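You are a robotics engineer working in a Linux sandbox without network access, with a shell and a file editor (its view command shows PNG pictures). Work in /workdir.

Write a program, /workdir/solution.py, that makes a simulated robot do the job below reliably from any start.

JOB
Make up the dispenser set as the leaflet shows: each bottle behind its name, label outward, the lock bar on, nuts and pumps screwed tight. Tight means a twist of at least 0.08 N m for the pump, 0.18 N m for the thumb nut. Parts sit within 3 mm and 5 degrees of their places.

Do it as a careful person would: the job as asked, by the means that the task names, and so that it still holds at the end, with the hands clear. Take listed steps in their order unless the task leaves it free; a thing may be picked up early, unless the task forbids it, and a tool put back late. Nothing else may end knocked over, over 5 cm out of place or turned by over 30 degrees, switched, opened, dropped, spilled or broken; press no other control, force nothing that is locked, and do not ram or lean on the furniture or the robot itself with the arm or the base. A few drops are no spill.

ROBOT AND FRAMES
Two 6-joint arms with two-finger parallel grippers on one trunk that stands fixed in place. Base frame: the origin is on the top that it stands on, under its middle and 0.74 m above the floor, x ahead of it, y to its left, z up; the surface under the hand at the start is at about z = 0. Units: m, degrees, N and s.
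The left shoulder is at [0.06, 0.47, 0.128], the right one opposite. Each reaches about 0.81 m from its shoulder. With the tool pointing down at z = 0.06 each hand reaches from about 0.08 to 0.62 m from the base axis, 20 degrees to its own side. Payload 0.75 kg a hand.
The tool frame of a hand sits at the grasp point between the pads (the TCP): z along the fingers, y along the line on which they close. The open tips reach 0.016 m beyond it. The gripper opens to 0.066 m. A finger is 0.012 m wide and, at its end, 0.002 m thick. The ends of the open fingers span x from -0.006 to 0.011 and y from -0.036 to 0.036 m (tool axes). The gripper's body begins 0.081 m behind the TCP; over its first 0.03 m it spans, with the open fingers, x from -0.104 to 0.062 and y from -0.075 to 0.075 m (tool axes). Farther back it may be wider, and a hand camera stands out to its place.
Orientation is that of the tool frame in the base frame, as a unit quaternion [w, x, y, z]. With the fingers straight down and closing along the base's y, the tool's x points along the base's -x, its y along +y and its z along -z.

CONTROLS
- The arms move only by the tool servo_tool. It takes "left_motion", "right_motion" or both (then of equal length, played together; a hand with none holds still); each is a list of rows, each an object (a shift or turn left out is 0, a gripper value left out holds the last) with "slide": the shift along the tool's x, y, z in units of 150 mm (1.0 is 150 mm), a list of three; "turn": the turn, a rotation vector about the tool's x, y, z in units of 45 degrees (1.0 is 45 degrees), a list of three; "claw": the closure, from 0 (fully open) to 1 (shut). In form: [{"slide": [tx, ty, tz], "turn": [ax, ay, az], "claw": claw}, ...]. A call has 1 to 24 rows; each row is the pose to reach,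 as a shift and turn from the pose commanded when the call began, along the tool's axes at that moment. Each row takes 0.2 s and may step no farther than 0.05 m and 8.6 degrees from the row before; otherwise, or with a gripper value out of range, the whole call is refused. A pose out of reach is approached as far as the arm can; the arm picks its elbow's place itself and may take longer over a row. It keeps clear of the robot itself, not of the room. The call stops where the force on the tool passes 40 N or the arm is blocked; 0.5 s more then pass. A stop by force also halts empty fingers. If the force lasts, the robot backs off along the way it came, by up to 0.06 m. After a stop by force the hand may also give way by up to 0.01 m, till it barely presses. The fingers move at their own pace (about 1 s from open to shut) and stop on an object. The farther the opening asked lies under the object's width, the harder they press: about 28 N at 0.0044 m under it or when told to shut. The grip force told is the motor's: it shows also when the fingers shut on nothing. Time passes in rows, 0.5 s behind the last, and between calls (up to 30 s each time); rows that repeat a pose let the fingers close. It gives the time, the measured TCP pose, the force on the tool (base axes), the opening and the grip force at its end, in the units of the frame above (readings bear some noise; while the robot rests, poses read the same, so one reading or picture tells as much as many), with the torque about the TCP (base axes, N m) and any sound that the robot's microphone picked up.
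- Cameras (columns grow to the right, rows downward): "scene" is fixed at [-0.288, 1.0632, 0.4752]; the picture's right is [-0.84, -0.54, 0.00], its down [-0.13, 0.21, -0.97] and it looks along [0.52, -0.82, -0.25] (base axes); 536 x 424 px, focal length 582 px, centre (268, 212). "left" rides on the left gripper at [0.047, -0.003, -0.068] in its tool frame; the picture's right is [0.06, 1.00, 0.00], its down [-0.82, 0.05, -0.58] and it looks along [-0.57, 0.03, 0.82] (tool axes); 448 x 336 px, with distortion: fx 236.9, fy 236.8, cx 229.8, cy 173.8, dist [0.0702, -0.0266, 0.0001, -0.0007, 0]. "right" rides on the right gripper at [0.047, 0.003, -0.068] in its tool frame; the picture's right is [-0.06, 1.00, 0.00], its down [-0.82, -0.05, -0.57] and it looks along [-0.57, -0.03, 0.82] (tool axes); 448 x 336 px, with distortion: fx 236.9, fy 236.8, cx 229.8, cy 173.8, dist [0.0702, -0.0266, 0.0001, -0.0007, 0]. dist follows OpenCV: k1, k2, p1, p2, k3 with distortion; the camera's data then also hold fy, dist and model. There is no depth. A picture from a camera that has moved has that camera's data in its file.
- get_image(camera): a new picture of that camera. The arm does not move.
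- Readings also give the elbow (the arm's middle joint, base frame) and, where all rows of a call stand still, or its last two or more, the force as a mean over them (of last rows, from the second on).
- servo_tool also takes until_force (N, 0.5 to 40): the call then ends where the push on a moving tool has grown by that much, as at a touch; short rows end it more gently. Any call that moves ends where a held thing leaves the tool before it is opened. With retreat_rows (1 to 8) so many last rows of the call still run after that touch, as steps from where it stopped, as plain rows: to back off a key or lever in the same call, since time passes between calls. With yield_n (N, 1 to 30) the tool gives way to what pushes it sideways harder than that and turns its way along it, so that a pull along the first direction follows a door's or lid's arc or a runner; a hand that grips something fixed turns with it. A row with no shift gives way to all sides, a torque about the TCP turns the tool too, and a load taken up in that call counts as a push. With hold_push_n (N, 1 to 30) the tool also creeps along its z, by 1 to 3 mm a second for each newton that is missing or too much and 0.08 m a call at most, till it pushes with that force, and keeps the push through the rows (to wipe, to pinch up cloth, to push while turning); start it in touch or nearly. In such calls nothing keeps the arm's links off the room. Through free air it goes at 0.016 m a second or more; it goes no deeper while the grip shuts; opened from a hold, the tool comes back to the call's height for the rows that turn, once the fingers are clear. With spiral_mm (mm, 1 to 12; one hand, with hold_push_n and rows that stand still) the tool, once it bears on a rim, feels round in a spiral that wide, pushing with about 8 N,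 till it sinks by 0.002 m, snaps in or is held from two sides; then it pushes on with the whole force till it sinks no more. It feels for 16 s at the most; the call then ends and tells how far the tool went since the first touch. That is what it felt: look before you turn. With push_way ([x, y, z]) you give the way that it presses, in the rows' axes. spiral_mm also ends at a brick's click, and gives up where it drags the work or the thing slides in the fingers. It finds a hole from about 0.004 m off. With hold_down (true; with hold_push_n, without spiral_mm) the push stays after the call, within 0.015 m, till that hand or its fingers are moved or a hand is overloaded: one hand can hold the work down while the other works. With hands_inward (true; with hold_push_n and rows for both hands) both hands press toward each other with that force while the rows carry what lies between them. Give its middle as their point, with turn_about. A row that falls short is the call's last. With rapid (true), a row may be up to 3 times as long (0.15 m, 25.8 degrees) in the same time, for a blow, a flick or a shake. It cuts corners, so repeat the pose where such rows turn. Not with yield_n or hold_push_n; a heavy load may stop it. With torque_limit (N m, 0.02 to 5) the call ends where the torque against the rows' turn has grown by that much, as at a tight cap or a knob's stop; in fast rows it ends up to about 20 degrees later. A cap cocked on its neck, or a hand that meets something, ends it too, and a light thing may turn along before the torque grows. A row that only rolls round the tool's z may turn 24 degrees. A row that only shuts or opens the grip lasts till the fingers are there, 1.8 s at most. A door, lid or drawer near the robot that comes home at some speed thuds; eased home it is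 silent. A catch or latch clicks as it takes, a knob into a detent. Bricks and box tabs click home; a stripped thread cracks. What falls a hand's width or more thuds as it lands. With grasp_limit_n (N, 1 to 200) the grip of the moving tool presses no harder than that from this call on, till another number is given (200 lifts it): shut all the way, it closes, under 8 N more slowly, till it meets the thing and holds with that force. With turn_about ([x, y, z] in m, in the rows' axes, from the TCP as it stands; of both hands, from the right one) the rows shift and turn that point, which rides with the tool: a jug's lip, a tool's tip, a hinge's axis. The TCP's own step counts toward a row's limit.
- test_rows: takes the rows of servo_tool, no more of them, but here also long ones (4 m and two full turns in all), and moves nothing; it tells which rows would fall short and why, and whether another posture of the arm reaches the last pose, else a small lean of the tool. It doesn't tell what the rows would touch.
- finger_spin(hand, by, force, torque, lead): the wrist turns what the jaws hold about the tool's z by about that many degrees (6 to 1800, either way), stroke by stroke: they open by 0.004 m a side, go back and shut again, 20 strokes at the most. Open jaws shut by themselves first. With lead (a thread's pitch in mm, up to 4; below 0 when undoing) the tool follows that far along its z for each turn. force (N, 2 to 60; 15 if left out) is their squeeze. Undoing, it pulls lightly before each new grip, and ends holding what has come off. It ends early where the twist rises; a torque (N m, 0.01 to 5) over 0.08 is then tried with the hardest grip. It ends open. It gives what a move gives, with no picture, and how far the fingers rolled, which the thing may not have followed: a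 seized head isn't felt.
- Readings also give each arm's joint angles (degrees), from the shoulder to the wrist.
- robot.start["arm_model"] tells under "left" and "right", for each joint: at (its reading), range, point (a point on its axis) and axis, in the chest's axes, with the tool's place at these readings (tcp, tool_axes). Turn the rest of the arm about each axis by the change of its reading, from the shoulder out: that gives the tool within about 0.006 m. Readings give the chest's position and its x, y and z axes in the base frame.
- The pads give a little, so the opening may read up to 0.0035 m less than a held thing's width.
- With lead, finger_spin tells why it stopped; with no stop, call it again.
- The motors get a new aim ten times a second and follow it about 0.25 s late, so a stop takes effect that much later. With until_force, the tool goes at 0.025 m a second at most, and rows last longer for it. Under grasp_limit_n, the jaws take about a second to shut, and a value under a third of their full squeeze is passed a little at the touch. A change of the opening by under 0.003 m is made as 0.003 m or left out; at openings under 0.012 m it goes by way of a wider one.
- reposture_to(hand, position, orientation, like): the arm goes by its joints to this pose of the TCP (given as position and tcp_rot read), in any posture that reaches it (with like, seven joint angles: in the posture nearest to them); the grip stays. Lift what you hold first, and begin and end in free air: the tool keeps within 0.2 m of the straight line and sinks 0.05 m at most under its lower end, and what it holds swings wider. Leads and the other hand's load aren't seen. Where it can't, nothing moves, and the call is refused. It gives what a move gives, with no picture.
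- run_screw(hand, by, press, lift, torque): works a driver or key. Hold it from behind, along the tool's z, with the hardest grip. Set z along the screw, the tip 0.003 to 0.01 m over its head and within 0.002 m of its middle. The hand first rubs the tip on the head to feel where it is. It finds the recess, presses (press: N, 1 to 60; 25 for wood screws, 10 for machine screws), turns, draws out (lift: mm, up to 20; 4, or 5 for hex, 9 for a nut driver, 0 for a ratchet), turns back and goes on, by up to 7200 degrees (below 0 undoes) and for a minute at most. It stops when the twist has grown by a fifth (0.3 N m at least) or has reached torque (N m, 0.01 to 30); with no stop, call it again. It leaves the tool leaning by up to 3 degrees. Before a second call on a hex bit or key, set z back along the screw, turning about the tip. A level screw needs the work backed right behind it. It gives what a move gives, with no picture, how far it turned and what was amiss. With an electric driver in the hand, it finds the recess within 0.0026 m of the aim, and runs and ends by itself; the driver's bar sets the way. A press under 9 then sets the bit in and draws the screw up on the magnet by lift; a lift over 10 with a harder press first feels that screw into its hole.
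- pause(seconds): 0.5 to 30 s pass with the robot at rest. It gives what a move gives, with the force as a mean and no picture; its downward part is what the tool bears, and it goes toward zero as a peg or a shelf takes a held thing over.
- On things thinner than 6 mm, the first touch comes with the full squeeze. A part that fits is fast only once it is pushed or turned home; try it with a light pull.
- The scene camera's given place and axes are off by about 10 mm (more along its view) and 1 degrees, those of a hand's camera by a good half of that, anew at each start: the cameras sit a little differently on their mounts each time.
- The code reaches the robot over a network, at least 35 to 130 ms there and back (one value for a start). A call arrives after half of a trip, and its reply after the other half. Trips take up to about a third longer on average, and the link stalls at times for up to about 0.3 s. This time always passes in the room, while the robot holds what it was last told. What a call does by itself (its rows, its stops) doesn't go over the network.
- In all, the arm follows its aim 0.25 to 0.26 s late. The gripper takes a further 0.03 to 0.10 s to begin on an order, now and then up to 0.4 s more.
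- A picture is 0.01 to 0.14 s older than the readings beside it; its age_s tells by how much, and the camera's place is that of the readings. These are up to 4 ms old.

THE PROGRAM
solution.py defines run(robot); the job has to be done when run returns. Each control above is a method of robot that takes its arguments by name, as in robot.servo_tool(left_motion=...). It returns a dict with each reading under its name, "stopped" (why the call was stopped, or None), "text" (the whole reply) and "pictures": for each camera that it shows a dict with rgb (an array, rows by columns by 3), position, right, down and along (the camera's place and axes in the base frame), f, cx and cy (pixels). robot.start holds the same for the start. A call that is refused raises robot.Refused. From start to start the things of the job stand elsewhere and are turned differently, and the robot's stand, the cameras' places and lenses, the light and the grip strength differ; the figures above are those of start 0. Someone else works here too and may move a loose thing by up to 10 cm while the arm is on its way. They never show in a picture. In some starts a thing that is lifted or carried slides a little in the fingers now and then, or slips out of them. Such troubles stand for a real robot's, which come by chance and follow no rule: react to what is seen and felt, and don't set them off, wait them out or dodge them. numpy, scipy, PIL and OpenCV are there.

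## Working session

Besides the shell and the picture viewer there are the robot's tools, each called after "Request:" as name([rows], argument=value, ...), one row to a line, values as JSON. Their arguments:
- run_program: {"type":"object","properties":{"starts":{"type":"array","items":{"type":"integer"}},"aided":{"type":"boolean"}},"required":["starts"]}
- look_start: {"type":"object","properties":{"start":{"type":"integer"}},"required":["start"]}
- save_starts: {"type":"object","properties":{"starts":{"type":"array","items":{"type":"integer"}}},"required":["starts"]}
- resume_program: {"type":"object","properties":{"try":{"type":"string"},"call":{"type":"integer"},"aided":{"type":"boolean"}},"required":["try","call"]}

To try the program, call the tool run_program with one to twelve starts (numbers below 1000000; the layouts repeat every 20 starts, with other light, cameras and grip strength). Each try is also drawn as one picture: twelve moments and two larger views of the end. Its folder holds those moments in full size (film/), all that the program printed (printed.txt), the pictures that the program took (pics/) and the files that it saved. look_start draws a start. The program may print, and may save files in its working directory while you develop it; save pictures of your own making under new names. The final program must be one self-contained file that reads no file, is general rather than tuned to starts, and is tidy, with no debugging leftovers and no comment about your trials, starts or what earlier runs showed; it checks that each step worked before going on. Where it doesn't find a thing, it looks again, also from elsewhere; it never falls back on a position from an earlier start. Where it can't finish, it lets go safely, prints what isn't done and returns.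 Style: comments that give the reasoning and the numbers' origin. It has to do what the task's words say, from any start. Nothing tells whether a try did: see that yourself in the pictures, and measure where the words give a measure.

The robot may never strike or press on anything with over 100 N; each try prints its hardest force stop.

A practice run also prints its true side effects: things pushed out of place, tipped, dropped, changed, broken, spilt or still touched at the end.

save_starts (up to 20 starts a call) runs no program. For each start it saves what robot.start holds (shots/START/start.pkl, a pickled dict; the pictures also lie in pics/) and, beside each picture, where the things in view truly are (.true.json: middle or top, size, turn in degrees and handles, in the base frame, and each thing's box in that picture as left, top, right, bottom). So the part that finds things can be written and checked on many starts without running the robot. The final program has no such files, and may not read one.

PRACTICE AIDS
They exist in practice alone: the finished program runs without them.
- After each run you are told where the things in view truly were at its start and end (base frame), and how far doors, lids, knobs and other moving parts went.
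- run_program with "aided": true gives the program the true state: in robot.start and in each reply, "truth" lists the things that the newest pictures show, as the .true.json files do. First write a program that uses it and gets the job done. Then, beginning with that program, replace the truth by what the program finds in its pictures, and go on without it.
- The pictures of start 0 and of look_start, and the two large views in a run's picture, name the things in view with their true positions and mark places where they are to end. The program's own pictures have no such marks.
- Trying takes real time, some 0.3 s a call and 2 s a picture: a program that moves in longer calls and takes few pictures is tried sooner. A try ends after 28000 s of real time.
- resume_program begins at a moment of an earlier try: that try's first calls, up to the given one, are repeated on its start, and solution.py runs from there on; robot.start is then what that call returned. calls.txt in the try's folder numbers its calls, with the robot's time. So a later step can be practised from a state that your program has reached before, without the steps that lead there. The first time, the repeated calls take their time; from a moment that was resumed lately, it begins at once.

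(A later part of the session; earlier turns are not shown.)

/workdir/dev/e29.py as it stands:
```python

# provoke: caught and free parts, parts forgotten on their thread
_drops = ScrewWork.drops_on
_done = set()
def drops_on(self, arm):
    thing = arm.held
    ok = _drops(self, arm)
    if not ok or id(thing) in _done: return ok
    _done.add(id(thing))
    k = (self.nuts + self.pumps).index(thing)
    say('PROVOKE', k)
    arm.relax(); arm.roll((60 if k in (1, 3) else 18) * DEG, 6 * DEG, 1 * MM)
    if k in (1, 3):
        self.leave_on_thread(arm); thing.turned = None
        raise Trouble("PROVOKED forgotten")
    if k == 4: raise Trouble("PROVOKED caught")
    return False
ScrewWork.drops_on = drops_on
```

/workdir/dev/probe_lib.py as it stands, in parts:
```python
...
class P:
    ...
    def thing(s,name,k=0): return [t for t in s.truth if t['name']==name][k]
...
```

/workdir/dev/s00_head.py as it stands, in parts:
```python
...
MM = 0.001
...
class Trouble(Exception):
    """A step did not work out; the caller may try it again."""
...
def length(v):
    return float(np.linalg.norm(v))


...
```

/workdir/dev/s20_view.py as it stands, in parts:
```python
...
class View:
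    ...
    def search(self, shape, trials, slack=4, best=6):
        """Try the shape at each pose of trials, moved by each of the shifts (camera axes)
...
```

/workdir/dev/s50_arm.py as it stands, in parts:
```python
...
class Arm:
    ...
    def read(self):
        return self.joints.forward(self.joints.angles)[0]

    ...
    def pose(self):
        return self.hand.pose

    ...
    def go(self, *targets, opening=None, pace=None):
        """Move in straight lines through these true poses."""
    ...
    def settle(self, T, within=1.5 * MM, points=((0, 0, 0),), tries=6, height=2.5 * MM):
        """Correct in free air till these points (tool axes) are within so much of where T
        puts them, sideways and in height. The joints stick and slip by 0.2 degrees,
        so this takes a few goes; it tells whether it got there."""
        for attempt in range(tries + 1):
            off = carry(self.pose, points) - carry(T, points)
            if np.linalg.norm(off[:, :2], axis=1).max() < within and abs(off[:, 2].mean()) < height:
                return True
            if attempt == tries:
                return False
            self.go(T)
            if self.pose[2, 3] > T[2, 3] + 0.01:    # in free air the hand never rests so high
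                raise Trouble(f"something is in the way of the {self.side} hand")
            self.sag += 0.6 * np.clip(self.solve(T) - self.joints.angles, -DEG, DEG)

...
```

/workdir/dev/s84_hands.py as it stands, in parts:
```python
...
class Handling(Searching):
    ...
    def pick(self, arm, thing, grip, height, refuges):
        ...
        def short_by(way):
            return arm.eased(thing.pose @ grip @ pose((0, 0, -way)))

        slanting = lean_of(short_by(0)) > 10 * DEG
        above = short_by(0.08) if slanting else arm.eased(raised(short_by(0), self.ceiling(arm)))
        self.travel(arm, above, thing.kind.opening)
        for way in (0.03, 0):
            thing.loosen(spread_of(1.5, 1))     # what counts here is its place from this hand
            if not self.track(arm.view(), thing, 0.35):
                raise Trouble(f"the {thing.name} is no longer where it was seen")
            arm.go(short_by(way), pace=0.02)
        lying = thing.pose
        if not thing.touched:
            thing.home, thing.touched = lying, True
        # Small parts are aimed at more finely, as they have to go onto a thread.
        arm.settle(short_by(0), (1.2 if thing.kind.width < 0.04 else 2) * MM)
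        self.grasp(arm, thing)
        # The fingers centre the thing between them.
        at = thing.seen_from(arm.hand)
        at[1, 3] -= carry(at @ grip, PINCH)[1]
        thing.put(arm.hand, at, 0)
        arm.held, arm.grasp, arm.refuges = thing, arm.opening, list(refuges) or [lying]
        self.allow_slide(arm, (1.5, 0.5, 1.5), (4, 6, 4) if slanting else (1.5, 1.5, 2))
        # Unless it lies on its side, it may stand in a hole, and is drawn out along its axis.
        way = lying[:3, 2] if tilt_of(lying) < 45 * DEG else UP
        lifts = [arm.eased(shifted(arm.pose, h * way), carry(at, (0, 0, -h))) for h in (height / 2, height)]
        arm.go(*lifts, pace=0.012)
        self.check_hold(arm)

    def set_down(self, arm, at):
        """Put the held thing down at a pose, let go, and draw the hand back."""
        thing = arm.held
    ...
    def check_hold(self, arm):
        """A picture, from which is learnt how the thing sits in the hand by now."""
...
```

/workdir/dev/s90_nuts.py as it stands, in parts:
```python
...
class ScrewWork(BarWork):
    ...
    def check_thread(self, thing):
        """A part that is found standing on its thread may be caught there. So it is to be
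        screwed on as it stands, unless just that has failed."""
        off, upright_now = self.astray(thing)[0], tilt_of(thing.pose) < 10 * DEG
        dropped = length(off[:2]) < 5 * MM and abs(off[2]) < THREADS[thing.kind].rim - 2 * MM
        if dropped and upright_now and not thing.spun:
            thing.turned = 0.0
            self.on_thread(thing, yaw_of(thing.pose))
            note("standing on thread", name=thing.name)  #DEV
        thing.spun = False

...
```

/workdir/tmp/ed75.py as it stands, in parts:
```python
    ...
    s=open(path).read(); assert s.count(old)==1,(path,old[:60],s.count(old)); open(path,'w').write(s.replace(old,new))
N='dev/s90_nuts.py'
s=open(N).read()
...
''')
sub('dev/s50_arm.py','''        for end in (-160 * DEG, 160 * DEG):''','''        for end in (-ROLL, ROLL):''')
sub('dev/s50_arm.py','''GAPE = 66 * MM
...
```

```bash
cd /workdir && cat dev/s60_scene.py dev/s82_search.py; grep -n "MAST" dev/s*.py
```

```text
# ---------------------------------------------------------------- looking

# The fingers leave the upper half of a hand's picture free. This ray (tool axes)
# goes through the middle of that half.
EYE = mm(47, 0, -68)
SIGHT = np.array([-np.sin(17 * DEG), 0, np.cos(17 * DEG)])
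# A fixed sample of errors, by which the poses that a part is likely to have are tried.
DRAWS = np.random.default_rng(0).standard_normal((1500, 6))
DRAWS[0] = 0


class Rest:
    """A way in which a part can lie: on a level of this height, or (None) on whatever it
    has fallen on; tipped and rolled by so many degrees; height (mm) and tilt so sure."""

    def __init__(self, kind, level=None, tilt=0, roll=0, sure=None):
        at = pose(turn=(tilt * DEG, 0, 0)) @ upright(0, 0, 0, roll * DEG)
        self.shape = kind.whole if tilt else kind.shape
        self.level, self.period = level, 2 * np.pi if tilt % 180 else kind.period
        # Its pose with its middle over the origin, and its lowest point on that.
        self.at = shifted(at, -np.r_[carry(at, kind.middle)[:2], carry(at, self.shape.skin)[:, 2].min()])
        height, slant = sure or ((2.5, 0.5) if level is not None else (5, 7))
        back = adjoint(inverse(at))
        self.spread = back @ spread_of((20, 20, height), (slant, slant, 20)) @ back.T


# How each part is laid out on its tray, and the ways in which it can come to lie after a fall.
USUAL = {BOTTLE: [Rest(BOTTLE, TRAY_FLOOR - 2 * MM)], BAR: [Rest(BAR, 20 * MM)],
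         NUT: [Rest(NUT, TRAY_FLOOR - MM)], PUMP: [Rest(PUMP, RACK_TOP)],
         RACK: [Rest(RACK, TRAY_FLOOR, sure=(1, 0.5))]}
FALLEN = {BOTTLE: [Rest(BOTTLE, tilt=t) for t in (0, 90, 70, 110)],
          BAR: USUAL[BAR] + [Rest(BAR, tilt=t) for t in (0, 18)],
          NUT: [Rest(NUT, tilt=t) for t in (0, 45, 90, 135, 180)],
          PUMP: [Rest(PUMP)] + [Rest(PUMP, tilt=t, roll=r) for t in (70, 90, 108, 130) for r in (-80, 80)]}


class Scene:
    """The arms and the parts, and the means to find the parts in pictures."""

    def __init__(self, robot):
        self.belief = belief = Belief()
        self.left, self.right = self.arms = [Arm(robot, side, belief) for side in ("left", "right")]
        self.stand = Thing(belief, "stand", STAND, None)
        self.bottles = [Thing(belief, name + " bottle", BOTTLE, colour) for name, colour in
                        (("shampoo", "green"), ("conditioner", "white"), ("body wash", "orange"))]
        self.bar = Thing(belief, "lock bar", BAR, "red wood")
        self.nuts = [Thing(belief, "thumb nut", NUT, "brass") for _ in range(2)]
        self.pumps = [Thing(belief, "pump", PUMP, "black") for _ in range(3)]
        self.rack = Thing(belief, "pump rack", RACK, "pine")
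        self.things = [self.stand, *self.bottles, self.bar, *self.nuts, *self.pumps, self.rack]
        note("scene", scene=self)  #DEV

    def find_camera(self, view):
        """Find how the camera sits on the hand from the outline of the fingers."""
        arm, masked = view.arm, view.free
        view.free, view.maps = view.whole, {}
        expected, spread, _ = self.belief.between(arm.camera, arm.fingers)
        shape, steps = fingers(arm.opening), np.arange(-16, 17, 2) * MM
        starts = view.search(shape, [(expected, list(itertools.product(steps, repeat=3)))], best=4)
        fit = max((view.fit(shape, at, spread, 10, expected) for at in starts), key=lambda f: f.match)
        view.free, view.maps = masked, {}
        note("fit", view=view, name="fingers", shape=shape, fit=fit, ok=fit.match > 0.6)  #DEV
        if fit.match > 0.6:
            self.belief.learn(arm.camera, arm.fingers, fit)
        return fit.match > 0.6

    def join(self, thing):
        """Make a part that sits in its place one shape with the stand. The stand
        alone is soon hidden, and all edges together give a surer fit."""
        thing.put(self.stand, thing.goal, spread_of(0.7, 1))
        thing.known, thing.placed = False, True
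        parts = [Group([part.kind.shape], part.goal) for part in self.things if part.placed]
        self.stand.kind = Kind([STAND.shape, *parts], STAND.heart / MM, 2 * np.pi)

    def screens(self, thing):
        """The other parts, as what may hide this one (in its frame)."""
        back = inverse(thing.pose)
        return [Group([other.kind.shape], back @ other.pose, shows=False)
                for other in self.things if other.known and other is not thing]

    def judge(self, view, thing, starts, reach, colour=None, prior=None):
        """Fit the thing from each of these poses. Returns the best fit, rated from 0 to 1 by its
        edges and how far it lies from what was expected. In a search, where its colour is
        given, that counts too, and so does the share of it that is in sight."""
        expected, spread = prior or self.belief.between(view.arm.camera, thing)[:2]
        screens = Group(self.screens(thing) + [Mark(np.empty((0, 9)))])
        shape = Group([thing.shape, screens])
        fits = [view.fit(shape, at, spread, reach, expected) for at in starts]
        for fit in fits:
            off = six(inverse(expected) @ fit.at)
            fit.surprise = off @ np.linalg.solve(spread, off)       # 6 on average if all is well
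            fit.rating = fit.match * fit.count / (fit.count + 4) / (1 + (fit.surprise / 50) ** 2)
            if colour:
                eye, heart, skin = inverse(fit.at)[:3, 3], thing.kind.heart, thing.shape.skin[::7]
                fit.share, count = view.share(colour, carry(fit.at, heart[~screens.hides(eye, heart)]))
                fit.shown = (view.in_view(carry(fit.at, skin))[1] & ~screens.hides(eye, skin)).mean()
                # A label covers up to half of a bottle.
                fit.rating *= (min(1, fit.share / 0.55) if count > 2 else 0.8) * min(1, 0.5 + fit.shown)
                if thing.shape is PUMP.whole:   # a shadow is black too, but has no tube
                    tube = TUBE_LINE[~screens.hides(eye, TUBE_LINE)]
                    share, count = view.share("white", carry(fit.at, tube))
                    fit.tube = share, count  #DEV
                    fit.rating *= min(1, 0.5 + share) if count > 2 else 0.8
            fit.shape = shape  #DEV
        return max(fits, key=lambda fit: fit.rating)

    def refit(self, view, thing):
        """The best fit of the thing among the poses that it is likely to have."""
        expected, spread, _ = self.belief.between(view.arm.camera, thing)
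        skin = thing.kind.shape.skin
        skin = skin[view.in_view(carry(expected, skin))[1]]
        starts = [expected]
        if len(skin) >= 10:
            # The factor is taken from the last row up, so that a turn brings its shift along.
            root = np.linalg.cholesky(spread[::-1, ::-1])[::-1, ::-1]
            skin = skin[::len(skin) // 8]
            pixels = [view.project(carry(expected @ unsix(root @ d), skin)) for d in DRAWS[:20]]
            blur = np.std(pixels, axis=0).max()
            if blur > 2.5:      # px; the fit alone might then settle on the wrong edges
                draws = DRAWS[:int(25 * blur ** 2), :3]
                shifts = 1.4 * draws @ (expected[:3, :3] @ root[:3, :3]).T
                turns = DRAWS[:3 if thing.kind is NUT else 16, 3:]
                turned = [expected @ unsix(1.2 * root[:, 3:] @ turn) for turn in turns]
                starts += view.search(thing.shape, [(at, shifts) for at in turned], best=4)
        fit = self.judge(view, thing, starts, 10)
        # The inner edge of a bevel makes an outline too, as of the same thing farther off.
        sight = unit(carry(fit.at, thing.kind.middle))
        way = sight @ fit.at[:3, :3]
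        if thing.kind.size < 0.15 and way @ spread[:3, :3] @ way > (1.5 * MM) ** 2:
            nearer = [shifted(fit.at, -share * length(fit.at[:3, 3]) * sight) for share in (0.03, 0.07)]
            return max(fit, self.judge(view, thing, nearer, 3), key=lambda fit: fit.rating)
        return fit

    def track(self, view, thing, least=0.5, fit=None):
        """Look for the thing where it should be, and learn from what is seen."""
        fit = fit or self.refit(view, thing)
        note("fit", view=view, name=thing.name, shape=fit.shape, fit=fit, ok=fit.rating > least, thing=thing)  #DEV
        if fit.rating > least:
            self.belief.learn(view.arm.camera, thing, fit)
        return fit.rating > least

    def supports(self, rest, near, radius, step):
        """Places within radius of near at which a part can lie in this way."""
        steps = np.arange(-radius, radius, step)
        level = TRAY_FLOOR / 2 if rest.level is None else rest.level
        places = np.array([(near[0] + x, near[1] + y, level) for x in steps for y in steps])
        if rest.level is None:      # it may also have come to lie on another part
            skin = np.vstack([carry(t.pose, t.kind.shape.skin) for t in self.things if t.known])
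            skin = skin[np.argsort(-skin[:, 2])]
            tops = skin[np.unique(np.floor(skin[:, :2] / (6 * MM)), axis=0, return_index=True)[1]]
            places = np.vstack([places, tops[np.abs(tops[:, :2] - near[:2]).max(1) < radius]])
        return places

    def candidates(self, view, thing, rest, near, radius):
        """Poses in the room, within radius of near, at which the picture may show the thing."""
        kind, back = thing.kind, inverse(view.pose)
        middle = carry(rest.at, kind.middle)
        # Steps of 4 px in place, and as much at the thing's ends in turn.
        step = np.clip(4 * length(carry(back, np.r_[near[:2], middle[2]])) / view.f[0], 2 * MM, 6 * MM)
        places = self.supports(rest, near, radius, step)
        if thing.colour:
            places = places[view.near(thing.colour, carry(back, places + middle), 0.2)]
        reach = np.linalg.norm(carry(rest.at, rest.shape.skin)[:, :2], axis=1).max()
        yaws = np.linspace(0, rest.period, int(rest.period * reach / (2 * step)) + 1, endpoint=False)
        # The outline changes with the view, so it is worked out anew for each cell.
        cells = np.floor((places - np.r_[near[:2], 0]) / max(0.06, 2 * reach) + 0.5)
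        trials = []
        for cell in np.unique(cells, axis=0):
            here = places[(cells == cell).all(1)]
            for yaw in yaws:
                at = back @ upright(*here.mean(0), yaw) @ rest.at
                shifts = (here - here.mean(0)) @ back[:3, :3].T
                if rest.shape is PUMP.whole:
                    shifts = shifts[view.near("white", carry(at, TUBE_LINE.mean(0)) + shifts, 0.1)]
                trials += [(at, shifts)] if len(shifts) else []
        found = view.search(rest.shape, trials, best=6 if rest.level is None else 14)
        return [view.pose @ at for at in found]

    def find(self, view, thing, rests, near, radius, least=0.55):
        """Look for the thing anywhere within radius of near, resting in one of these ways."""
        best, before, known = (least, None, None, None), thing.pose, thing.known
        thing.known = False
        for rest in rests:
            for at in self.candidates(view, thing, rest, near, radius):
                thing.put(None, at, rest.spread)
                fit = self.judge(view, thing, [inverse(view.pose) @ at], 12, thing.colour)
                if fit.rating > best[0] and self.vacant(thing, view.pose @ fit.at):
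                    best = fit.rating, fit, at, rest
        _, fit, at, rest = best
        if fit:
            thing.put(None, at, rest.spread)
            self.belief.learn(view.arm.camera, thing, fit)
        else:       # it may only be hidden
            thing.put(None, before, spread_of(5, (1, 1, 3)))
        thing.known = known or bool(fit)
        note("fit", view=view, name="find " + thing.name, shape=fit and fit.shape, fit=fit, ok=bool(fit), thing=thing)  #DEV
        return bool(fit)

    def follow(self, thing, at, spread, views):
        """Fit a guess of the thing's pose in one picture after another. Returns how much they
        speak for it, their fits, and the pose and its covariance after all of them."""
        fits = []
        for view in views:
            thing.put(None, at, spread)
            expected = inverse(view.pose) @ at
            fits.append(self.judge(view, thing, [expected], 12, thing.colour, (expected, spread)))
            at = view.pose @ fits[-1].at
            # The cameras' poses agree with each other to about 2 mm.
            spread = np.linalg.inv(np.linalg.inv(spread) + fits[-1].info) + spread_of(2, 3)
        # Chance edges give a rating of about 0.4, and what is out of sight tells nothing.
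        return sum((fit.rating - 0.4) * fit.shown for fit in fits), fits, at, spread

    def examine(self, thing, views, near, radius):
        """Search the first of these pictures for the thing, lying in any way, and take the
        guess that all of them fit best. Tells how many of them bear that out."""
        loose = spread_of(5, 6)
        guesses = [(thing.pose, loose)]
        if thing.goal is not None:
            guesses.append((self.stand.pose @ thing.goal, loose))
        thing.known = False
        guesses += [(at, rest.spread) for rest in FALLEN[thing.kind]
                    for at in self.candidates(views[0], thing, rest, near, radius)]
        firsts = sorted((self.follow(thing, *guess, views[:1]) for guess in guesses), key=lambda f: -f[0])
        likely = [at for _, _, at, _ in firsts if self.vacant(thing, at)][:12]
        _, fits, at, spread = max((self.follow(thing, at, loose, views[::-1]) for at in likely),
                                  key=lambda result: result[0], default=(0, [], guesses[0][0], loose))
        thing.put(None, at, spread)
        note("examine", views=views, fits=fits[::-1], thing=thing)  #DEV
        return sum(fit.rating > 0.48 and fit.shown > 0.5 for fit in fits)

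    def vacant(self, thing, at):
        """Whether the thing can be at this pose: not in the top, nor where another of its kind is.
        Two nuts, the smallest parts, cannot be nearer to each other than 0.026 m."""
        return carry(at, thing.kind.skin)[:, 2].min() > -0.03 and all(
            length(carry(at, thing.kind.middle) - other.middle) > 0.024 for other in self.things
            if (other.known or other.placed) and other.kind is thing.kind)

    def clearance(self, T, opening, but=None):
        """How near a hand at T comes to the mast and to the known parts, but for one."""
        return hand_clearance(carry(inverse(T), self.obstacles(but)), opening)

    def obstacles(self, but=None):
        """Points on the mast and on the known parts, but for one."""
        parts = [thing for thing in self.things if thing.known and thing is not but]
        return np.vstack([MAST.skin] + [carry(part.pose, part.kind.skin) for part in parts])


def vantage(point, heading, distance, lean=0.0):
    """The hand's pose from which its camera sees this point from so far off."""
    T = hand_pose((0, 0, 0), heading, lean)
    return shifted(T, point - carry(T, EYE + distance * SIGHT))


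# ---------------------------------------------------------------- finding parts

# Where to look first: the middle of the top, and the tray before each arm.
MIDDLE = np.array([0.37, 0.03, 0])
TRAYS = {"left": np.array([0.36, 0.31, 0]), "right": np.array([0.36, -0.24, 0])}
# The part of the top that the arms can work on, in patches that fit in a picture.
PATCHES = [np.array([x, y, 0]) for x in (0.14, 0.3, 0.46) for y in (-0.42, -0.27, -0.11, 0.11, 0.27, 0.42)]


class Searching(StandWork):
    """Finding parts on their trays, or wherever they have been moved to or have fallen."""

    def survey(self, arm, wanted, company):
        """Look over the arm's tray, from one side after another, for the wanted part and
        those that stand near it. Tells whether the wanted one was seen."""
        place = wanted.middle if wanted.known else TRAYS[arm.side]
        missing = [thing for thing in company if thing.parent is None and not thing.touched]
        for count, (turn, distance, lean) in enumerate(((55, 0.3, 5), (95, 0.3, 5), (0, 0.27, 0),
                                                        (-45, 0.3, 10), (-90, 0.3, 20), (20, 0.4, 15))):
            heading = self.outward(arm, place) + arm.sign * turn * DEG
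            view = self.look_at(arm, np.r_[place[:2], 0.05], heading, distance, lean * DEG)
            if view is not None:
                missing = [thing for thing in missing if not self.sight(view, thing, place, 0.2)]
            if not missing or wanted not in missing and count >= 3:
                return True
        return False

    def sight(self, view, thing, place, radius):
        """See the thing where it was. If that place is in view and empty, search the picture."""
        if thing.known and not view.in_view(carry(inverse(view.pose), thing.middle))[1]:
            return False
        return (thing.known and self.track(view, thing, 0.45)
                or self.find(view, thing, USUAL[thing.kind], place, radius, 0.48))

    def peer(self, point, heading, distance, lean):
        """A picture of a point by whichever arm is nearer to the place to take it from."""
        T = vantage(point, heading, distance, lean)
        for arm in sorted(self.arms, key=lambda arm: arm.overreach(T)):
            view = self.look_at(arm, point, heading, distance, lean)
            if view is not None:
                return view
        return None

    def hunt(self, thing, last):
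        """Find a part that may have fallen, looking first where it was last. One picture
        leaves it open how it lies, so a find has to be borne out from close by."""
        last = np.clip(last, (0.1, -0.45, 0), (0.5, 0.45, 0))
        patches = sorted(PATCHES, key=lambda patch: length(patch - last))
        thing.known, thing.touched = False, True
        for first, place in [(0, last), (70, last), *itertools.product((0, 70), patches)]:
            views, radius, distance = [], 0.15, 0.3
            for turn in (first, 65, -45, 10):
                arm = self.left if place[1] > self.stand.middle[1] else self.right
                heading = self.outward(arm, place) + arm.sign * turn * DEG
                view = self.peer(place, heading, distance, 12 * DEG)
                if view is None:
                    break
                views.insert(0, view)
                agreeing = self.examine(thing, views, place, radius)
                thing.known = agreeing > 0
                if agreeing >= 2 and len(views) >= 3:
                    note("hunted", name=thing.name, at=thing.pose)  #DEV
                    return
                if not agreeing:
                    break
                place, radius, distance = thing.middle, 0.04, 0.14 + 0.6 * thing.kind.size
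            thing.known = False
        raise Trouble(f"the {thing.name} was not found")

    def locate(self, arm, thing, company):
        """Find a part on this arm's tray, or else wherever it has got to."""
        if thing.touched:
            self.hunt(thing, thing.middle)
        elif not self.survey(arm, thing, company):
            self.hunt(thing, thing.middle if thing.known else TRAYS[arm.side])
dev/s30_parts.py:91:MAST = Rod(0, 0, 0.05, 0, 0.3)      # the robot's camera mast, as wide as its foot
dev/s60_scene.py:247:        return np.vstack([MAST.skin] + [carry(part.pose, part.kind.skin) for part in parts])
dev/s80_stand.py:96:            rooms = gap(at, np.zeros((1, 3))) - MAST.radius - 0.005, gap(at, self.trays) + 0.005
```

```bash
cd /workdir && python3 - <<'E'
import glob,re,numpy as np
rows=[]
for f in sorted(glob.glob('/workdir/runs/*/dev.txt')):
    if int(f.split('/')[3][:3])<49: continue
    L=open(f).read().split('\n'); prev=None
    for i,l in enumerate(L):
        m=re.search(r'go \[(.*?)\] hd (\S+) lean (\S+) off \[(.*?)\] \[.*?\] F \[(.*?)\]',l)
        if m:
            if prev==m[1]:
                F=np.array(m[5].split(),float); rows.append((round(float(np.linalg.norm(F)),1),f.split('/')[3],l[:4],m[1],m[3],m[4],m[5]))
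            prev=m[1]
F=np.array([r[0] for r in rows]); print(len(F),np.percentile(F,[50,90,99,99.9,100]))
for r in sorted(rows,key=lambda r:-r[0])[:45]: print(r)
E
sed -n 1,93p dev/s30_parts.py
```

```text
7991 [ 4.3  10.7  14.9  31.71 39.3 ]
(39.3, '075_start247', '552 ', '65.7 -65.7 12.2', '34', '8.2 -3.4 1.9', '10.1 -24.0 29.4')
(36.6, '075_start247', '594 ', '65.7 -65.6 12.0', '34', '8.0 -3.7 2.2', '7.7 -23.7 26.8')
(36.3, '075_start247', '475 ', '65.2 -67.7 12.5', '34', '2.1 -7.2 2.2', '4.4 -26.2 24.7')
(35.4, '075_start247', '495 ', '64.5 -68.1 12.8', '34', '8.0 -6.6 1.9', '3.3 -24.9 25.0')
(34.8, '050_start206', '826 ', '224.3 21.8 164.8', '1', '0.3 1.2 -10.2', '6.5 19.1 -28.3')
(33.2, '075_start247', '551 ', '65.7 -65.7 12.2', '34', '8.1 -3.6 1.9', '9.1 -18.0 26.4')
(33.1, '075_start247', '572 ', '63.4 -69.5 12.7', '34', '5.6 -5.5 1.7', '4.6 -22.9 23.5')
(32.7, '050_start206', '967 ', '223.2 22.0 176.7', '0', '-2.6 -3.5 -18.4', '-5.2 -16.7 -27.6')
(31.7, '050_start206', '820 ', '224.1 21.4 176.6', '2', '-0.9 1.4 -27.2', '6.6 20.4 -23.3')
(31.7, '075_start247', '593 ', '65.7 -65.6 12.0', '34', '7.9 -4.3 2.3', '4.5 -21.2 23.1')
(31.2, '075_start247', '474 ', '65.2 -67.7 12.5', '34', '1.6 -8.3 2.2', '3.3 -22.1 21.8')
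(31.1, '050_start206', '825 ', '224.3 21.8 164.8', '1', '-0.4 -1.1 -11.2', '4.3 8.8 -29.5')
(30.7, '050_start206', '824 ', '224.3 21.8 164.8', '1', '-0.1 0.5 -11.0', '5.3 18.0 -24.3')
(29.3, '050_start206', '968 ', '223.2 22.0 176.7', '0', '-2.4 -2.1 -11.3', '-3.5 -11.7 -26.6')
(28.7, '050_start206', '823 ', '224.3 21.8 164.8', '1', '-0.2 -1.7 -11.5', '1.2 3.4 -28.5')
(28.2, '050_start206', '938 ', '223.1 21.5 182.4', '1', '-0.0 2.1 -9.2', '6.3 18.8 -20.0')
(28.0, '050_start206', '936 ', '223.1 21.5 182.4', '1', '-0.7 0.2 -15.1', '0.9 -0.6 -28.0')
(27.9, '075_start247', '550 ', '65.7 -65.7 12.2', '34', '8.1 -3.8 2.0', '5.6 -16.2 22.0')
(27.7, '050_start206', '819 ', '224.1 21.4 176.6', '2', '-0.1 0.9 -27.1', '5.8 18.2 -20.1')
(27.6, '075_start247', '592 ', '65.7 -65.6 12.0', '34', '7.8 -4.5 2.2', '3.7 -18.7 20.0')
(27.1, '050_start206', '934 ', '223.1 21.5 182.4', '1', '-0.5 -1.4 -16.1', '-1.5 -7.2 -26.1')
(26.9, '050_start206', '972 ', '223.2 22.0 176.7', '0', '-0.2 0.5 -12.1', '4.1 12.5 -23.5')
(25.4, '050_start206', '971 ', '223.2 22.0 176.7', '0', '-0.5 0.2 -12.1', '1.5 4.0 -25.0')
(25.3, '050_start206', '937 ', '223.1 21.5 182.4', '1', '-0.8 0.8 -8.9', '3.0 8.0 -23.8')
(25.1, '050_start206', '935 ', '223.1 21.5 182.4', '1', '-1.3 -1.7 -15.9', '0.2 -0.9 -25.1')
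(24.7, '050_start206', '818 ', '224.1 21.4 176.6', '2', '0.1 0.4 -27.3', '5.2 17.3 -16.9')
(24.1, '050_start206', '897 ', '223.1 22.8 176.2', '2', '-0.1 -0.2 -8.5', '1.2 2.5 -23.9')
(23.7, '050_start206', '970 ', '223.2 22.0 176.7', '0', '-1.1 0.0 -12.0', '2.6 7.8 -22.2')
(23.6, '050_start206', '816 ', '224.1 21.4 176.6', '2', '0.1 -1.0 -27.3', '1.5 3.4 -23.3')
(23.5, '075_start247', '549 ', '65.7 -65.7 12.2', '34', '8.0 -4.2 2.0', '3.0 -15.3 17.6')
(23.0, '050_start206', '969 ', '223.2 22.0 176.7', '0', '-1.3 2.3 -11.9', '-0.2 2.0 -22.9')
(22.3, '050_start206', '817 ', '224.1 21.4 176.6', '2', '-0.0 -0.9 -27.3', '3.6 9.2 -20.0')
(21.8, '050_start206', '862 ', '223.7 22.4 176.1', '1', '0.5 2.2 -3.3', '4.7 13.8 -16.2')
(21.2, '049_start102', '580 ', '320.8 97.8 18.6', '12', '0.4 4.0 -1.1', '-7.9 13.3 14.5')
(20.5, '049_start102', '579 ', '320.8 97.8 18.6', '12', '-1.0 5.9 -1.0', '-6.4 13.4 14.2')
(20.4, '050_start206', '815 ', '224.1 21.4 176.6', '2', '0.4 -0.5 -27.3', '5.7 15.3 -12.2')
(20.0, '050_start206', '896 ', '223.1 22.8 176.2', '2', '0.1 -0.2 -8.6', '2.3 6.5 -18.8')
(19.8, '050_start206', '858 ', '223.7 22.4 176.1', '1', '0.8 -1.9 -17.5', '-1.6 -5.7 -18.9')
(19.3, '050_start206', '859 ', '223.7 22.4 176.1', '1', '0.3 -0.4 -15.8', '-1.0 -2.9 -19.1')
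(19.1, '050_start206', '861 ', '223.7 22.4 176.1', '1', '0.4 0.6 -13.0', '0.1 5.1 -18.4')
(18.9, '050_start206', '895 ', '223.1 22.8 176.2', '2', '0.1 -0.2 -8.6', '1.8 1.3 -18.8')
(16.9, '050_start206', '860 ', '223.7 22.4 176.1', '1', '0.4 0.5 -13.3', '2.1 6.7 -15.4')
(16.0, '050_start206', '857 ', '223.7 22.4 176.1', '1', '1.0 -2.8 -19.3', '-0.1 -0.8 -16.0')
(16.0, '051_start215', '711 ', '287.9 28.9 142.0', '0', '-0.8 2.0 -2.2', '6.3 14.4 3.2')
(15.8, '051_start212', '511 ', '288.3 37.1 197.2', '7', '-0.3 0.6 -9.1', '6.7 13.8 3.7')


# ---------------------------------------------------------------- the parts
# Sizes are those of the set, taken from close pictures. Each part's frame has z up
# its axis and its front (names, label, nozzle) toward -y.

PITCH = 66 * MM             # from pocket to pocket
POST = 122 * MM             # from the stand's middle to each post
DECK = 35 * MM              # top of the stand's base
POCKET_FLOOR = 12 * MM
BAR_SEAT = 108 * MM         # the posts' shoulders
STUD_TIP = 128 * MM
BOTTLE_SHOULDER = 95 * MM
BOTTLE_TOP = 123 * MM
BAR_THICKNESS = 8 * MM
BAR_GRIPS = mm(33, -33, 99, -99)    # between its holes
NECK_RIM = 14 * MM          # how high over its place a pump rests on top of the neck
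TUBE = 80 * MM              # a pump's dip tube, under its collar
TRAY_FLOOR = 6 * MM
RACK_TOP = 94 * MM

# Colours as ranges of hue (degrees), saturation and brightness; see View.coloured.
COLOURS = {
    "green": ((105, 175), (0.22, 9), (8, 256)),
    "white": ((-30, 125), (0, 0.36), (45, 256)),
    "orange": ((43, 63), (0.75, 9), (12, 256)),
    "brass": ((60, 90), (0.6, 9), (15, 256)),
    "red wood": ((15, 50), (0.25, 1.15), (8, 256)),
    "pine": ((48, 80), (0.42, 1.1), (12, 256)),
    "black": ((-181, 181), (0, 0.27), (0, 85)),
    "blue": ((-165, -105), (0.2, 9), (12, 256)),
}


class Kind:
    """A sort of part. heart holds points inside it, which from every side lie within
    its outline; period is the turn about z after which its shape looks the same;
    shapes under tail show only while it is out of its holder. hold gives (mm) its width
    between the pads, the opening to come with, and the height for a slanting grip.
    feet are the points that have to meet their places."""

    def __init__(self, shapes, heart, period, hold=(0, 0, 0), weight=0.0,
                 feet=((0, 0, 0),), tail=(), group=Group):
        self.shape, self.whole, self.weight = group(shapes), group([*shapes, *tail]), weight
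        self.skin, self.heart, self.period = self.whole.skin, np.array(heart) * MM, period
        self.feet = np.array(feet, float)
        self.middle = self.heart.mean(0) * (0, 0, 1)
        self.size = length(np.ptp(self.skin, axis=0))
        self.width, self.opening, self.waist = mm(*hold)


def stand_kind():
    """A base with three pockets, and at each end a post with a stud on top."""
    shapes = [Block(mm(-137, -40, 0), (137 * MM, 40 * MM, DECK), sunk=1.5 * MM)]
    for k in (-1, 0, 1):    # a pocket shows best at the foot of its chamfer
        corners = [(k * PITCH + i * 24.8 * MM, j * 24.8 * MM, DECK - 1.5 * MM)
                   for i, j in ((-1, -1), (1, -1), (1, 1), (-1, 1))]
        shapes.append(Mark(outline(corners, dark=1)))
    for x in (-POST, POST):
        shapes += [Rod(x, 0, 6 * MM, DECK, BAR_SEAT),
                   Rod(x, 0, 2.75 * MM, BAR_SEAT, STUD_TIP, rims=("top",))]
    return Kind(shapes, [(x, 0, 30) for x in (-100, 0, 100)], np.pi)


STAND = stand_kind()
BOTTLE = Kind([Block(mm(-24, -24, 0), (24 * MM, 24 * MM, BOTTLE_SHOULDER), rounding=5 * MM),
               Rod(0, 0, 10.9 * MM, BOTTLE_SHOULDER + 2 * MM, BOTTLE_TOP, rims=("top",)),
               Mark(circle(0, 0, BOTTLE_TOP, 8.2 * MM, dark=1))],
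              list(itertools.product((-17, 0, 17), (-17, 0, 17), (8, 35, 60, 88))), np.pi / 2,
              hold=(48, 66, 58), weight=2.3)
BAR = Kind([Plate(mm(-137, -22, 0), (137 * MM, 22 * MM, BAR_THICKNESS), 1.5 * MM,
                  [(k * PITCH, 12.7 * MM) for k in (-1, 0, 1)] + [(-POST, 3.5 * MM), (POST, 3.5 * MM)])],
           list(itertools.product((-110, -95, -38, -28, 28, 38, 95, 110), (-14, 0, 14), (6,))), np.pi,
           hold=(44, 56, 4), weight=0.6, feet=((-POST, 0, 0), (POST, 0, 0)))
NUT = Kind([Rod(0, 0, *mm(8, 0, 7), rims=("foot",)), Rod(0, 0, *mm(13.2, 7, 18.4), rims=("foot",)),
            Rod(0, 0, *mm(12.7, 18.4, 19), rims=("top",)), Mark(circle(0, 0, *mm(19, 3.25), dark=1))],
           list(itertools.product((-7, 0, 7), (-7, 7), (13, 17))), 0, hold=(26, 42, 13))
PUMP = Kind([Rod(0, 0, *mm(16, 0, 17.5), dark=1), Rod(0, 0, *mm(6, 17.5, 28), rims=(), dark=1),
             Rod(0, 0, *mm(12.1, 28, 37.4), dark=1),
             Rod(0, 0, *mm(10.3, 37.4, 39.5), rims=("top",), dark=1),
             Block(mm(-3.3, -29, 31), mm(3.3, -9, 38.2), rounding=1 * MM)],
            list(itertools.product((-9, 0, 9), (-9, 0, 9), (4, 14)))
            + list(itertools.product((-6, 6), (-6, 6), (34,))) + [(0, -18, 35), (0, -25, 35)], 2 * np.pi,
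            hold=(32, 46, 9), weight=0.2, group=Outline,
            tail=[Rod(0, 0, *mm(3, -78, 0), rims=()), Rod(0, 0, 2 * MM, -TUBE, -78 * MM, rims=("foot",))])
# Points along the white dip tube.
TUBE_LINE = np.outer(np.linspace(-0.25, -0.9, 9), TUBE * UP)
# The sides and the end of the nozzle, where it stands out over the collar.
NOZZLE = [Mark(stroke(mm(*a, 37), mm(*b, 37))) for a, b in
          (((-3.1, -17), (-3.1, -28)), ((3.1, -17), (3.1, -28)), ((-2.5, -28.8), (2.5, -28.8)))]
MAST = Rod(0, 0, 0.05, 0, 0.3)      # the robot's camera mast, as wide as its foot
RACK = Kind([Block(mm(-120, -18, 6), (120 * MM, 18 * MM, RACK_TOP))],
            list(itertools.product((-110, -55, -30, 30, 55, 110), (0,), (30, 60, 90))), np.pi)
```

```bash
cd /workdir && cp -r dev tmp/dev_bak_075 && python3 - <<'E'
import re
def sub(f,a,b):
    s=open(f).read(); assert s.count(a)==1,(f,a,s.count(a)); open(f,'w').write(s.replace(a,b))
sub('dev/s90_nuts.py',"dropped = length(off[:2]) < 5 * MM and abs(off[2])","dropped = length(off[:2]) < 9 * MM and abs(off[2])")
sub('dev/s84_hands.py',"""            arm.go(short_by(way), pace=0.02)
        lying = thing.pose
""","""            arm.go(short_by(way), pace=0.02)
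            if slanting and way:    # a slanting hand hangs low, and its tips would stick on the top
                arm.settle(short_by(way), 3 * MM)
        lying = thing.pose
""")
sub('dev/s84_hands.py',"""        arm.go(*lifts, pace=0.012)
        self.check_hold(arm)
""","""        arm.go(*lifts, pace=0.012)
        if arm.pose[2, 3] < lifts[1][2, 3] - 0.012:     # friction and sag take up to 0.008 m
            raise Trouble(f"the {thing.name} does not come up")
        self.check_hold(arm)
""")
sub('dev/s50_arm.py',"""            if self.pose[2, 3] > T[2, 3] + 0.01:    # in free air the hand never rests so high
""","""            # In free air the hand never rests so high, and friction reads as 16 N at the most.
            if self.pose[2, 3] > T[2, 3] + 0.01 or length(self.force) > 24:
""")
E
python3 build.py dev/e29.py; ls dev/e2[0-7].py; head -30 dev/e2[0-7].py | cut -c1-170 | head -220
```

```text
2669 lines
dev/e20.py
dev/e21.py
dev/e22.py
dev/e23.py
dev/e24.py
dev/e25.py
dev/e26.py
dev/e27.py
==> dev/e20.py <==

def resume(job):
    arm = job.left
    nut = [p for p in job.nuts if p.turned is not None and not p.placed][0]
    def true():
        r = arm.robot.get_image(camera="left")
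        out = []
        for t in r.get('truth') or []:
            if t['name'] == 'thumb nut' and length(np.subtract(t['centre'], nut.pose[:3, 3])[:2]) < 0.03: out.append(('nut', t['yaw']))
            elif 'stand' in t['name']: out.append(('stand', t['yaw'], t['centre'][:2]))
        return out
    arm.set_fingers(nut.kind.opening)
    low, high = arm.roll_range()
    print('turned', nut.turned / DEG, 'idle', np.median(arm.idle), 'range', low / DEG, high / DEG, arm.rolled / DEG, true())
    def trial(name, angle, pace, **opt):
        job.turn_back(arm, nut, low)
        job.centre_on(arm, nut, PADS)
        o = arm.opening
        b = arm.rolled; r = arm.roll(angle * DEG, pace * DEG, 0, **opt); name += ' by %.0f' % ((arm.rolled - b) / DEG)
        o2 = arm.opening
        arm.set_fingers(nut.kind.opening)
        print(name, angle, pace, 'o %.4f %.4f' % (o, o2), 'tq', r['left_wrist_torque'][2], str(r['stopped'])[:110], true())
    low += 12 * DEG
    for step, n in ((1, 16), (1, 16), (0.5, 24), (0.5, 24)):
        job.turn_back(arm, nut, low)
        job.centre_on(arm, nut, PADS)
        tw = [job.turn_on(arm, nut, step * DEG, 3 * DEG)[0] for k in range(n)]
        o = arm.opening
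        arm.set_fingers(nut.kind.opening)
        print(step, np.round(tw, 2).tolist(), o, true())

==> dev/e21.py <==

def resume(job):
    arm = job.left
    nut = [p for p in job.nuts if p.turned is not None and not p.placed][0]
    def true():
        r = arm.robot.get_image(camera="left")
        out = []
        for t in r.get('truth') or []:
            if t['name'] == 'thumb nut' and length(np.subtract(t['centre'], nut.pose[:3, 3])[:2]) < 0.03: out.append(('nut', t['yaw']))
            elif 'stand' in t['name']: out.append(('stand', t['yaw'], t['centre'][:2]))
        return out
    arm.set_fingers(nut.kind.opening)
    low, high = arm.roll_range()
    print('turned', nut.turned / DEG, 'idle', np.median(arm.idle), 'range', low / DEG, high / DEG, arm.rolled / DEG, true())
    def trial(name, angle, pace, **opt):
        job.turn_back(arm, nut, low)
        job.centre_on(arm, nut, PADS)
        o = arm.opening
        b = arm.rolled; r = arm.roll(angle * DEG, pace * DEG, 0, **opt); name += ' by %.0f' % ((arm.rolled - b) / DEG)
        o2 = arm.opening
        arm.set_fingers(nut.kind.opening)
        print(name, angle, pace, 'o %.4f %.4f' % (o, o2), 'tq', r['left_wrist_torque'][2], str(r['stopped'])[:110], true())
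    low += 12 * DEG
    low += 20 * DEG
    for rep in range(2):
      for x, dz in ((2.5, 0), (2.5, -3.5), (2.5, 3.5), (2.5, 7), (0.5, -3), (4.5, -3)):
        job.turn_back(arm, nut, low)
        job.centre_on(arm, nut, mm(x, 0, dz))
        at = nut.seen_from(arm.hand)[:3, 3] / MM
        tw, os_ = [], []

==> dev/e22.py <==

def resume(job):
    arm = job.left
    nut = [p for p in job.nuts if p.turned is not None and not p.placed][0]
    def true():
        r = arm.robot.get_image(camera="left")
        tr = r.get('truth') or []
        n = [t['yaw'] for t in tr if t['name'] == 'thumb nut' and length(np.subtract(t['centre'], nut.pose[:3, 3])[:2]) < 0.03]
        s = [t['yaw'] for t in tr if 'stand' in t['name']]
        return int(n[0] - s[0]) if n and s else None
    arm.set_fingers(nut.kind.opening)
    low, high = arm.roll_range()
    low += 30 * DEG
    print('turned', nut.turned / DEG, 'idle', np.median(arm.idle), true())
    job.turn_back(arm, nut, low)
    job.centre_on(arm, nut)
    job.turn_on(arm, nut, 2135 * DEG - nut.turned, 12 * DEG)
    arm.set_fingers(nut.kind.opening)
    for n in (24, 14, 8, 8):
        job.centre_on(arm, nut, PADS)
        out = []
        for k in range(n):
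            tw = job.turn_on(arm, nut, 2 * DEG, 3 * DEG)[0]
            out.append('%s:%d' % (true(), round(tw * 100)))
        arm.set_fingers(nut.kind.opening)
        print('T%d' % (nut.turned / DEG), ' '.join(out), 'open', true())
        arm.roll(-12 * DEG)

==> dev/e23.py <==

def resume(job):
    arm = job.left
    nut = [p for p in job.nuts if p.turned is not None and not p.placed][0]
    def true():
        r = arm.robot.get_image(camera="left")
        tr = r.get('truth') or []
        n = [t['yaw'] for t in tr if t['name'] == 'thumb nut' and length(np.subtract(t['centre'], nut.pose[:3, 3])[:2]) < 0.03]
        s = [t['yaw'] for t in tr if 'stand' in t['name']]
        return int(n[0] - s[0]) if n and s else None
    arm.set_fingers(nut.kind.opening)
    low, high = arm.roll_range()
    low += 32 * DEG
    for x, dz in ((4.5, -3), (2.5, -5), (5, 0), (4.5, -3)):
        job.turn_back(arm, nut, low)
        job.centre_on(arm, nut, mm(x, 0, dz))
        at = nut.seen_from(arm.hand)[:3, 3] / MM
        out = []
        for k in range(22):
            tw = job.turn_on(arm, nut, 1.5 * DEG, 3 * DEG)[0]
            f = arm.force @ arm.pose[:3, :3]
            out.append('%s:%d' % (true(), round(tw * 100)) + ('(%d,%d,%d)' % tuple(f) if k % 7 == 0 else ''))
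        arm.set_fingers(nut.kind.opening)
        print(x, dz, np.round(at, 1), ' '.join(out), 'open', true())

==> dev/e24.py <==

def resume(job):
    arm = job.left
    nut = [p for p in job.nuts if p.turned is not None and not p.placed][0]
    def true():
        r = arm.robot.get_image(camera="left")
        tr = r.get('truth') or []
        n = [t['yaw'] for t in tr if t['name'] == 'thumb nut' and length(np.subtract(t['centre'], nut.pose[:3, 3])[:2]) < 0.03]
        s = [t['yaw'] for t in tr if 'stand' in t['name']]
        return int(n[0] - s[0]) if n and s else None
    arm.set_fingers(nut.kind.opening)
    low, high = arm.roll_range()
    low += 32 * DEG
    for push in (10, 20, 0, 20):
        job.turn_back(arm, nut, low)
        job.centre_on(arm, nut, mm(2.5, 0, -2))
        z = arm.pose[2, 3]
        if push: arm.go(shifted(arm.pose, -push * MM * UP), pace=0.004)
        out = ['dz %.1f' % ((arm.pose[2, 3] - z) / MM)]
        for k in range(22):
            tw = job.turn_on(arm, nut, 1.5 * DEG, 3 * DEG)[0]
            f = arm.force @ arm.pose[:3, :3]
            out.append('%s:%d' % (true(), round(tw * 100)) + ('(%d,%d,%d)' % tuple(f) if k % 7 == 0 else ''))
        out.append('dz %.1f' % ((arm.pose[2, 3] - z) / MM))
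        arm.relax()
        arm.set_fingers(nut.kind.opening)
        job.centre_on(arm, nut)
        arm.set_fingers(nut.kind.opening)
        print(push, ' '.join(out), 'open', true())

==> dev/e25.py <==

def resume(job):
    arm = job.left
    nut = [p for p in job.nuts if p.turned is not None and not p.placed][0]
    def true():
        r = arm.robot.get_image(camera="left")
        tr = r.get('truth') or []
        n = [t['yaw'] for t in tr if t['name'] == 'thumb nut' and length(np.subtract(t['centre'], nut.pose[:3, 3])[:2]) < 0.03]
        s = [t['yaw'] for t in tr if 'stand' in t['name']]
        return int(n[0] - s[0]) if n and s else None
    arm.set_fingers(nut.kind.opening)
    low, high = arm.roll_range()
    low += 32 * DEG
    def scan(name, n, step=2, dz=0, push=0):
        job.turn_back(arm, nut, low)
        job.centre_on(arm, nut, mm(2.5, 0, dz))
        if push: arm.go(shifted(arm.pose, -push * MM * UP), pace=0.004)
        out = []
        for k in range(n):
            tw = job.turn_on(arm, nut, step * DEG, 3 * DEG)[0]
            f = arm.force @ arm.pose[:3, :3]
            out.append('%s:%d' % (true(), round(tw * 100)) + ('(%d,%d,%d)' % tuple(f) if k % 7 == 0 else ''))
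        if push: arm.relax()
        arm.set_fingers(nut.kind.opening)
        print(name, ' '.join(out), 'open', true())
    def press(deep):
        job.centre_on(arm, nut)
        arm.set_fingers(nut.kind.opening * 0.8)
        T = arm.pose.copy()
        arm.go(shifted(T, -deep * MM * UP), pace=0.004)

==> dev/e26.py <==

def resume(job):
    arm = job.left
    nut = [p for p in job.nuts if p.turned is not None and not p.placed][0]
    def true():
        r = arm.robot.get_image(camera="left")
        tr = r.get('truth') or []
        n = [t['yaw'] for t in tr if t['name'] == 'thumb nut' and length(np.subtract(t['centre'], nut.pose[:3, 3])[:2]) < 0.03]
        s = [t['yaw'] for t in tr if 'stand' in t['name']]
        return int(n[0] - s[0]) if n and s else None
    arm.set_fingers(nut.kind.opening)
    low, high = arm.roll_range()
    low += 32 * DEG
    def scan(name, n, step=2, dz=0, push=0):
        job.turn_back(arm, nut, low)
        job.centre_on(arm, nut, mm(2.5, 0, dz))
        if push: arm.go(shifted(arm.pose, -push * MM * UP), pace=0.004)
        out = []
        for k in range(n):
            tw = job.turn_on(arm, nut, step * DEG, 3 * DEG)[0]
            f = arm.force @ arm.pose[:3, :3]
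            out.append('%s:%d' % (true(), round(tw * 100)) + ('(%d,%d,%d)' % tuple(f) if k % 7 == 0 else ''))
        if push: arm.relax()
        arm.set_fingers(nut.kind.opening)
        print(name, ' '.join(out), 'open', true())
    def press(deep):
        job.centre_on(arm, nut)
        arm.set_fingers(nut.kind.opening * 0.8)
        T = arm.pose.copy()
        arm.go(shifted(T, -deep * MM * UP), pace=0.004)

==> dev/e27.py <==

def resume(job):
    arm = job.left
    nut = [p for p in job.nuts if p.turned is not None and not p.placed][0]
    def true():
```

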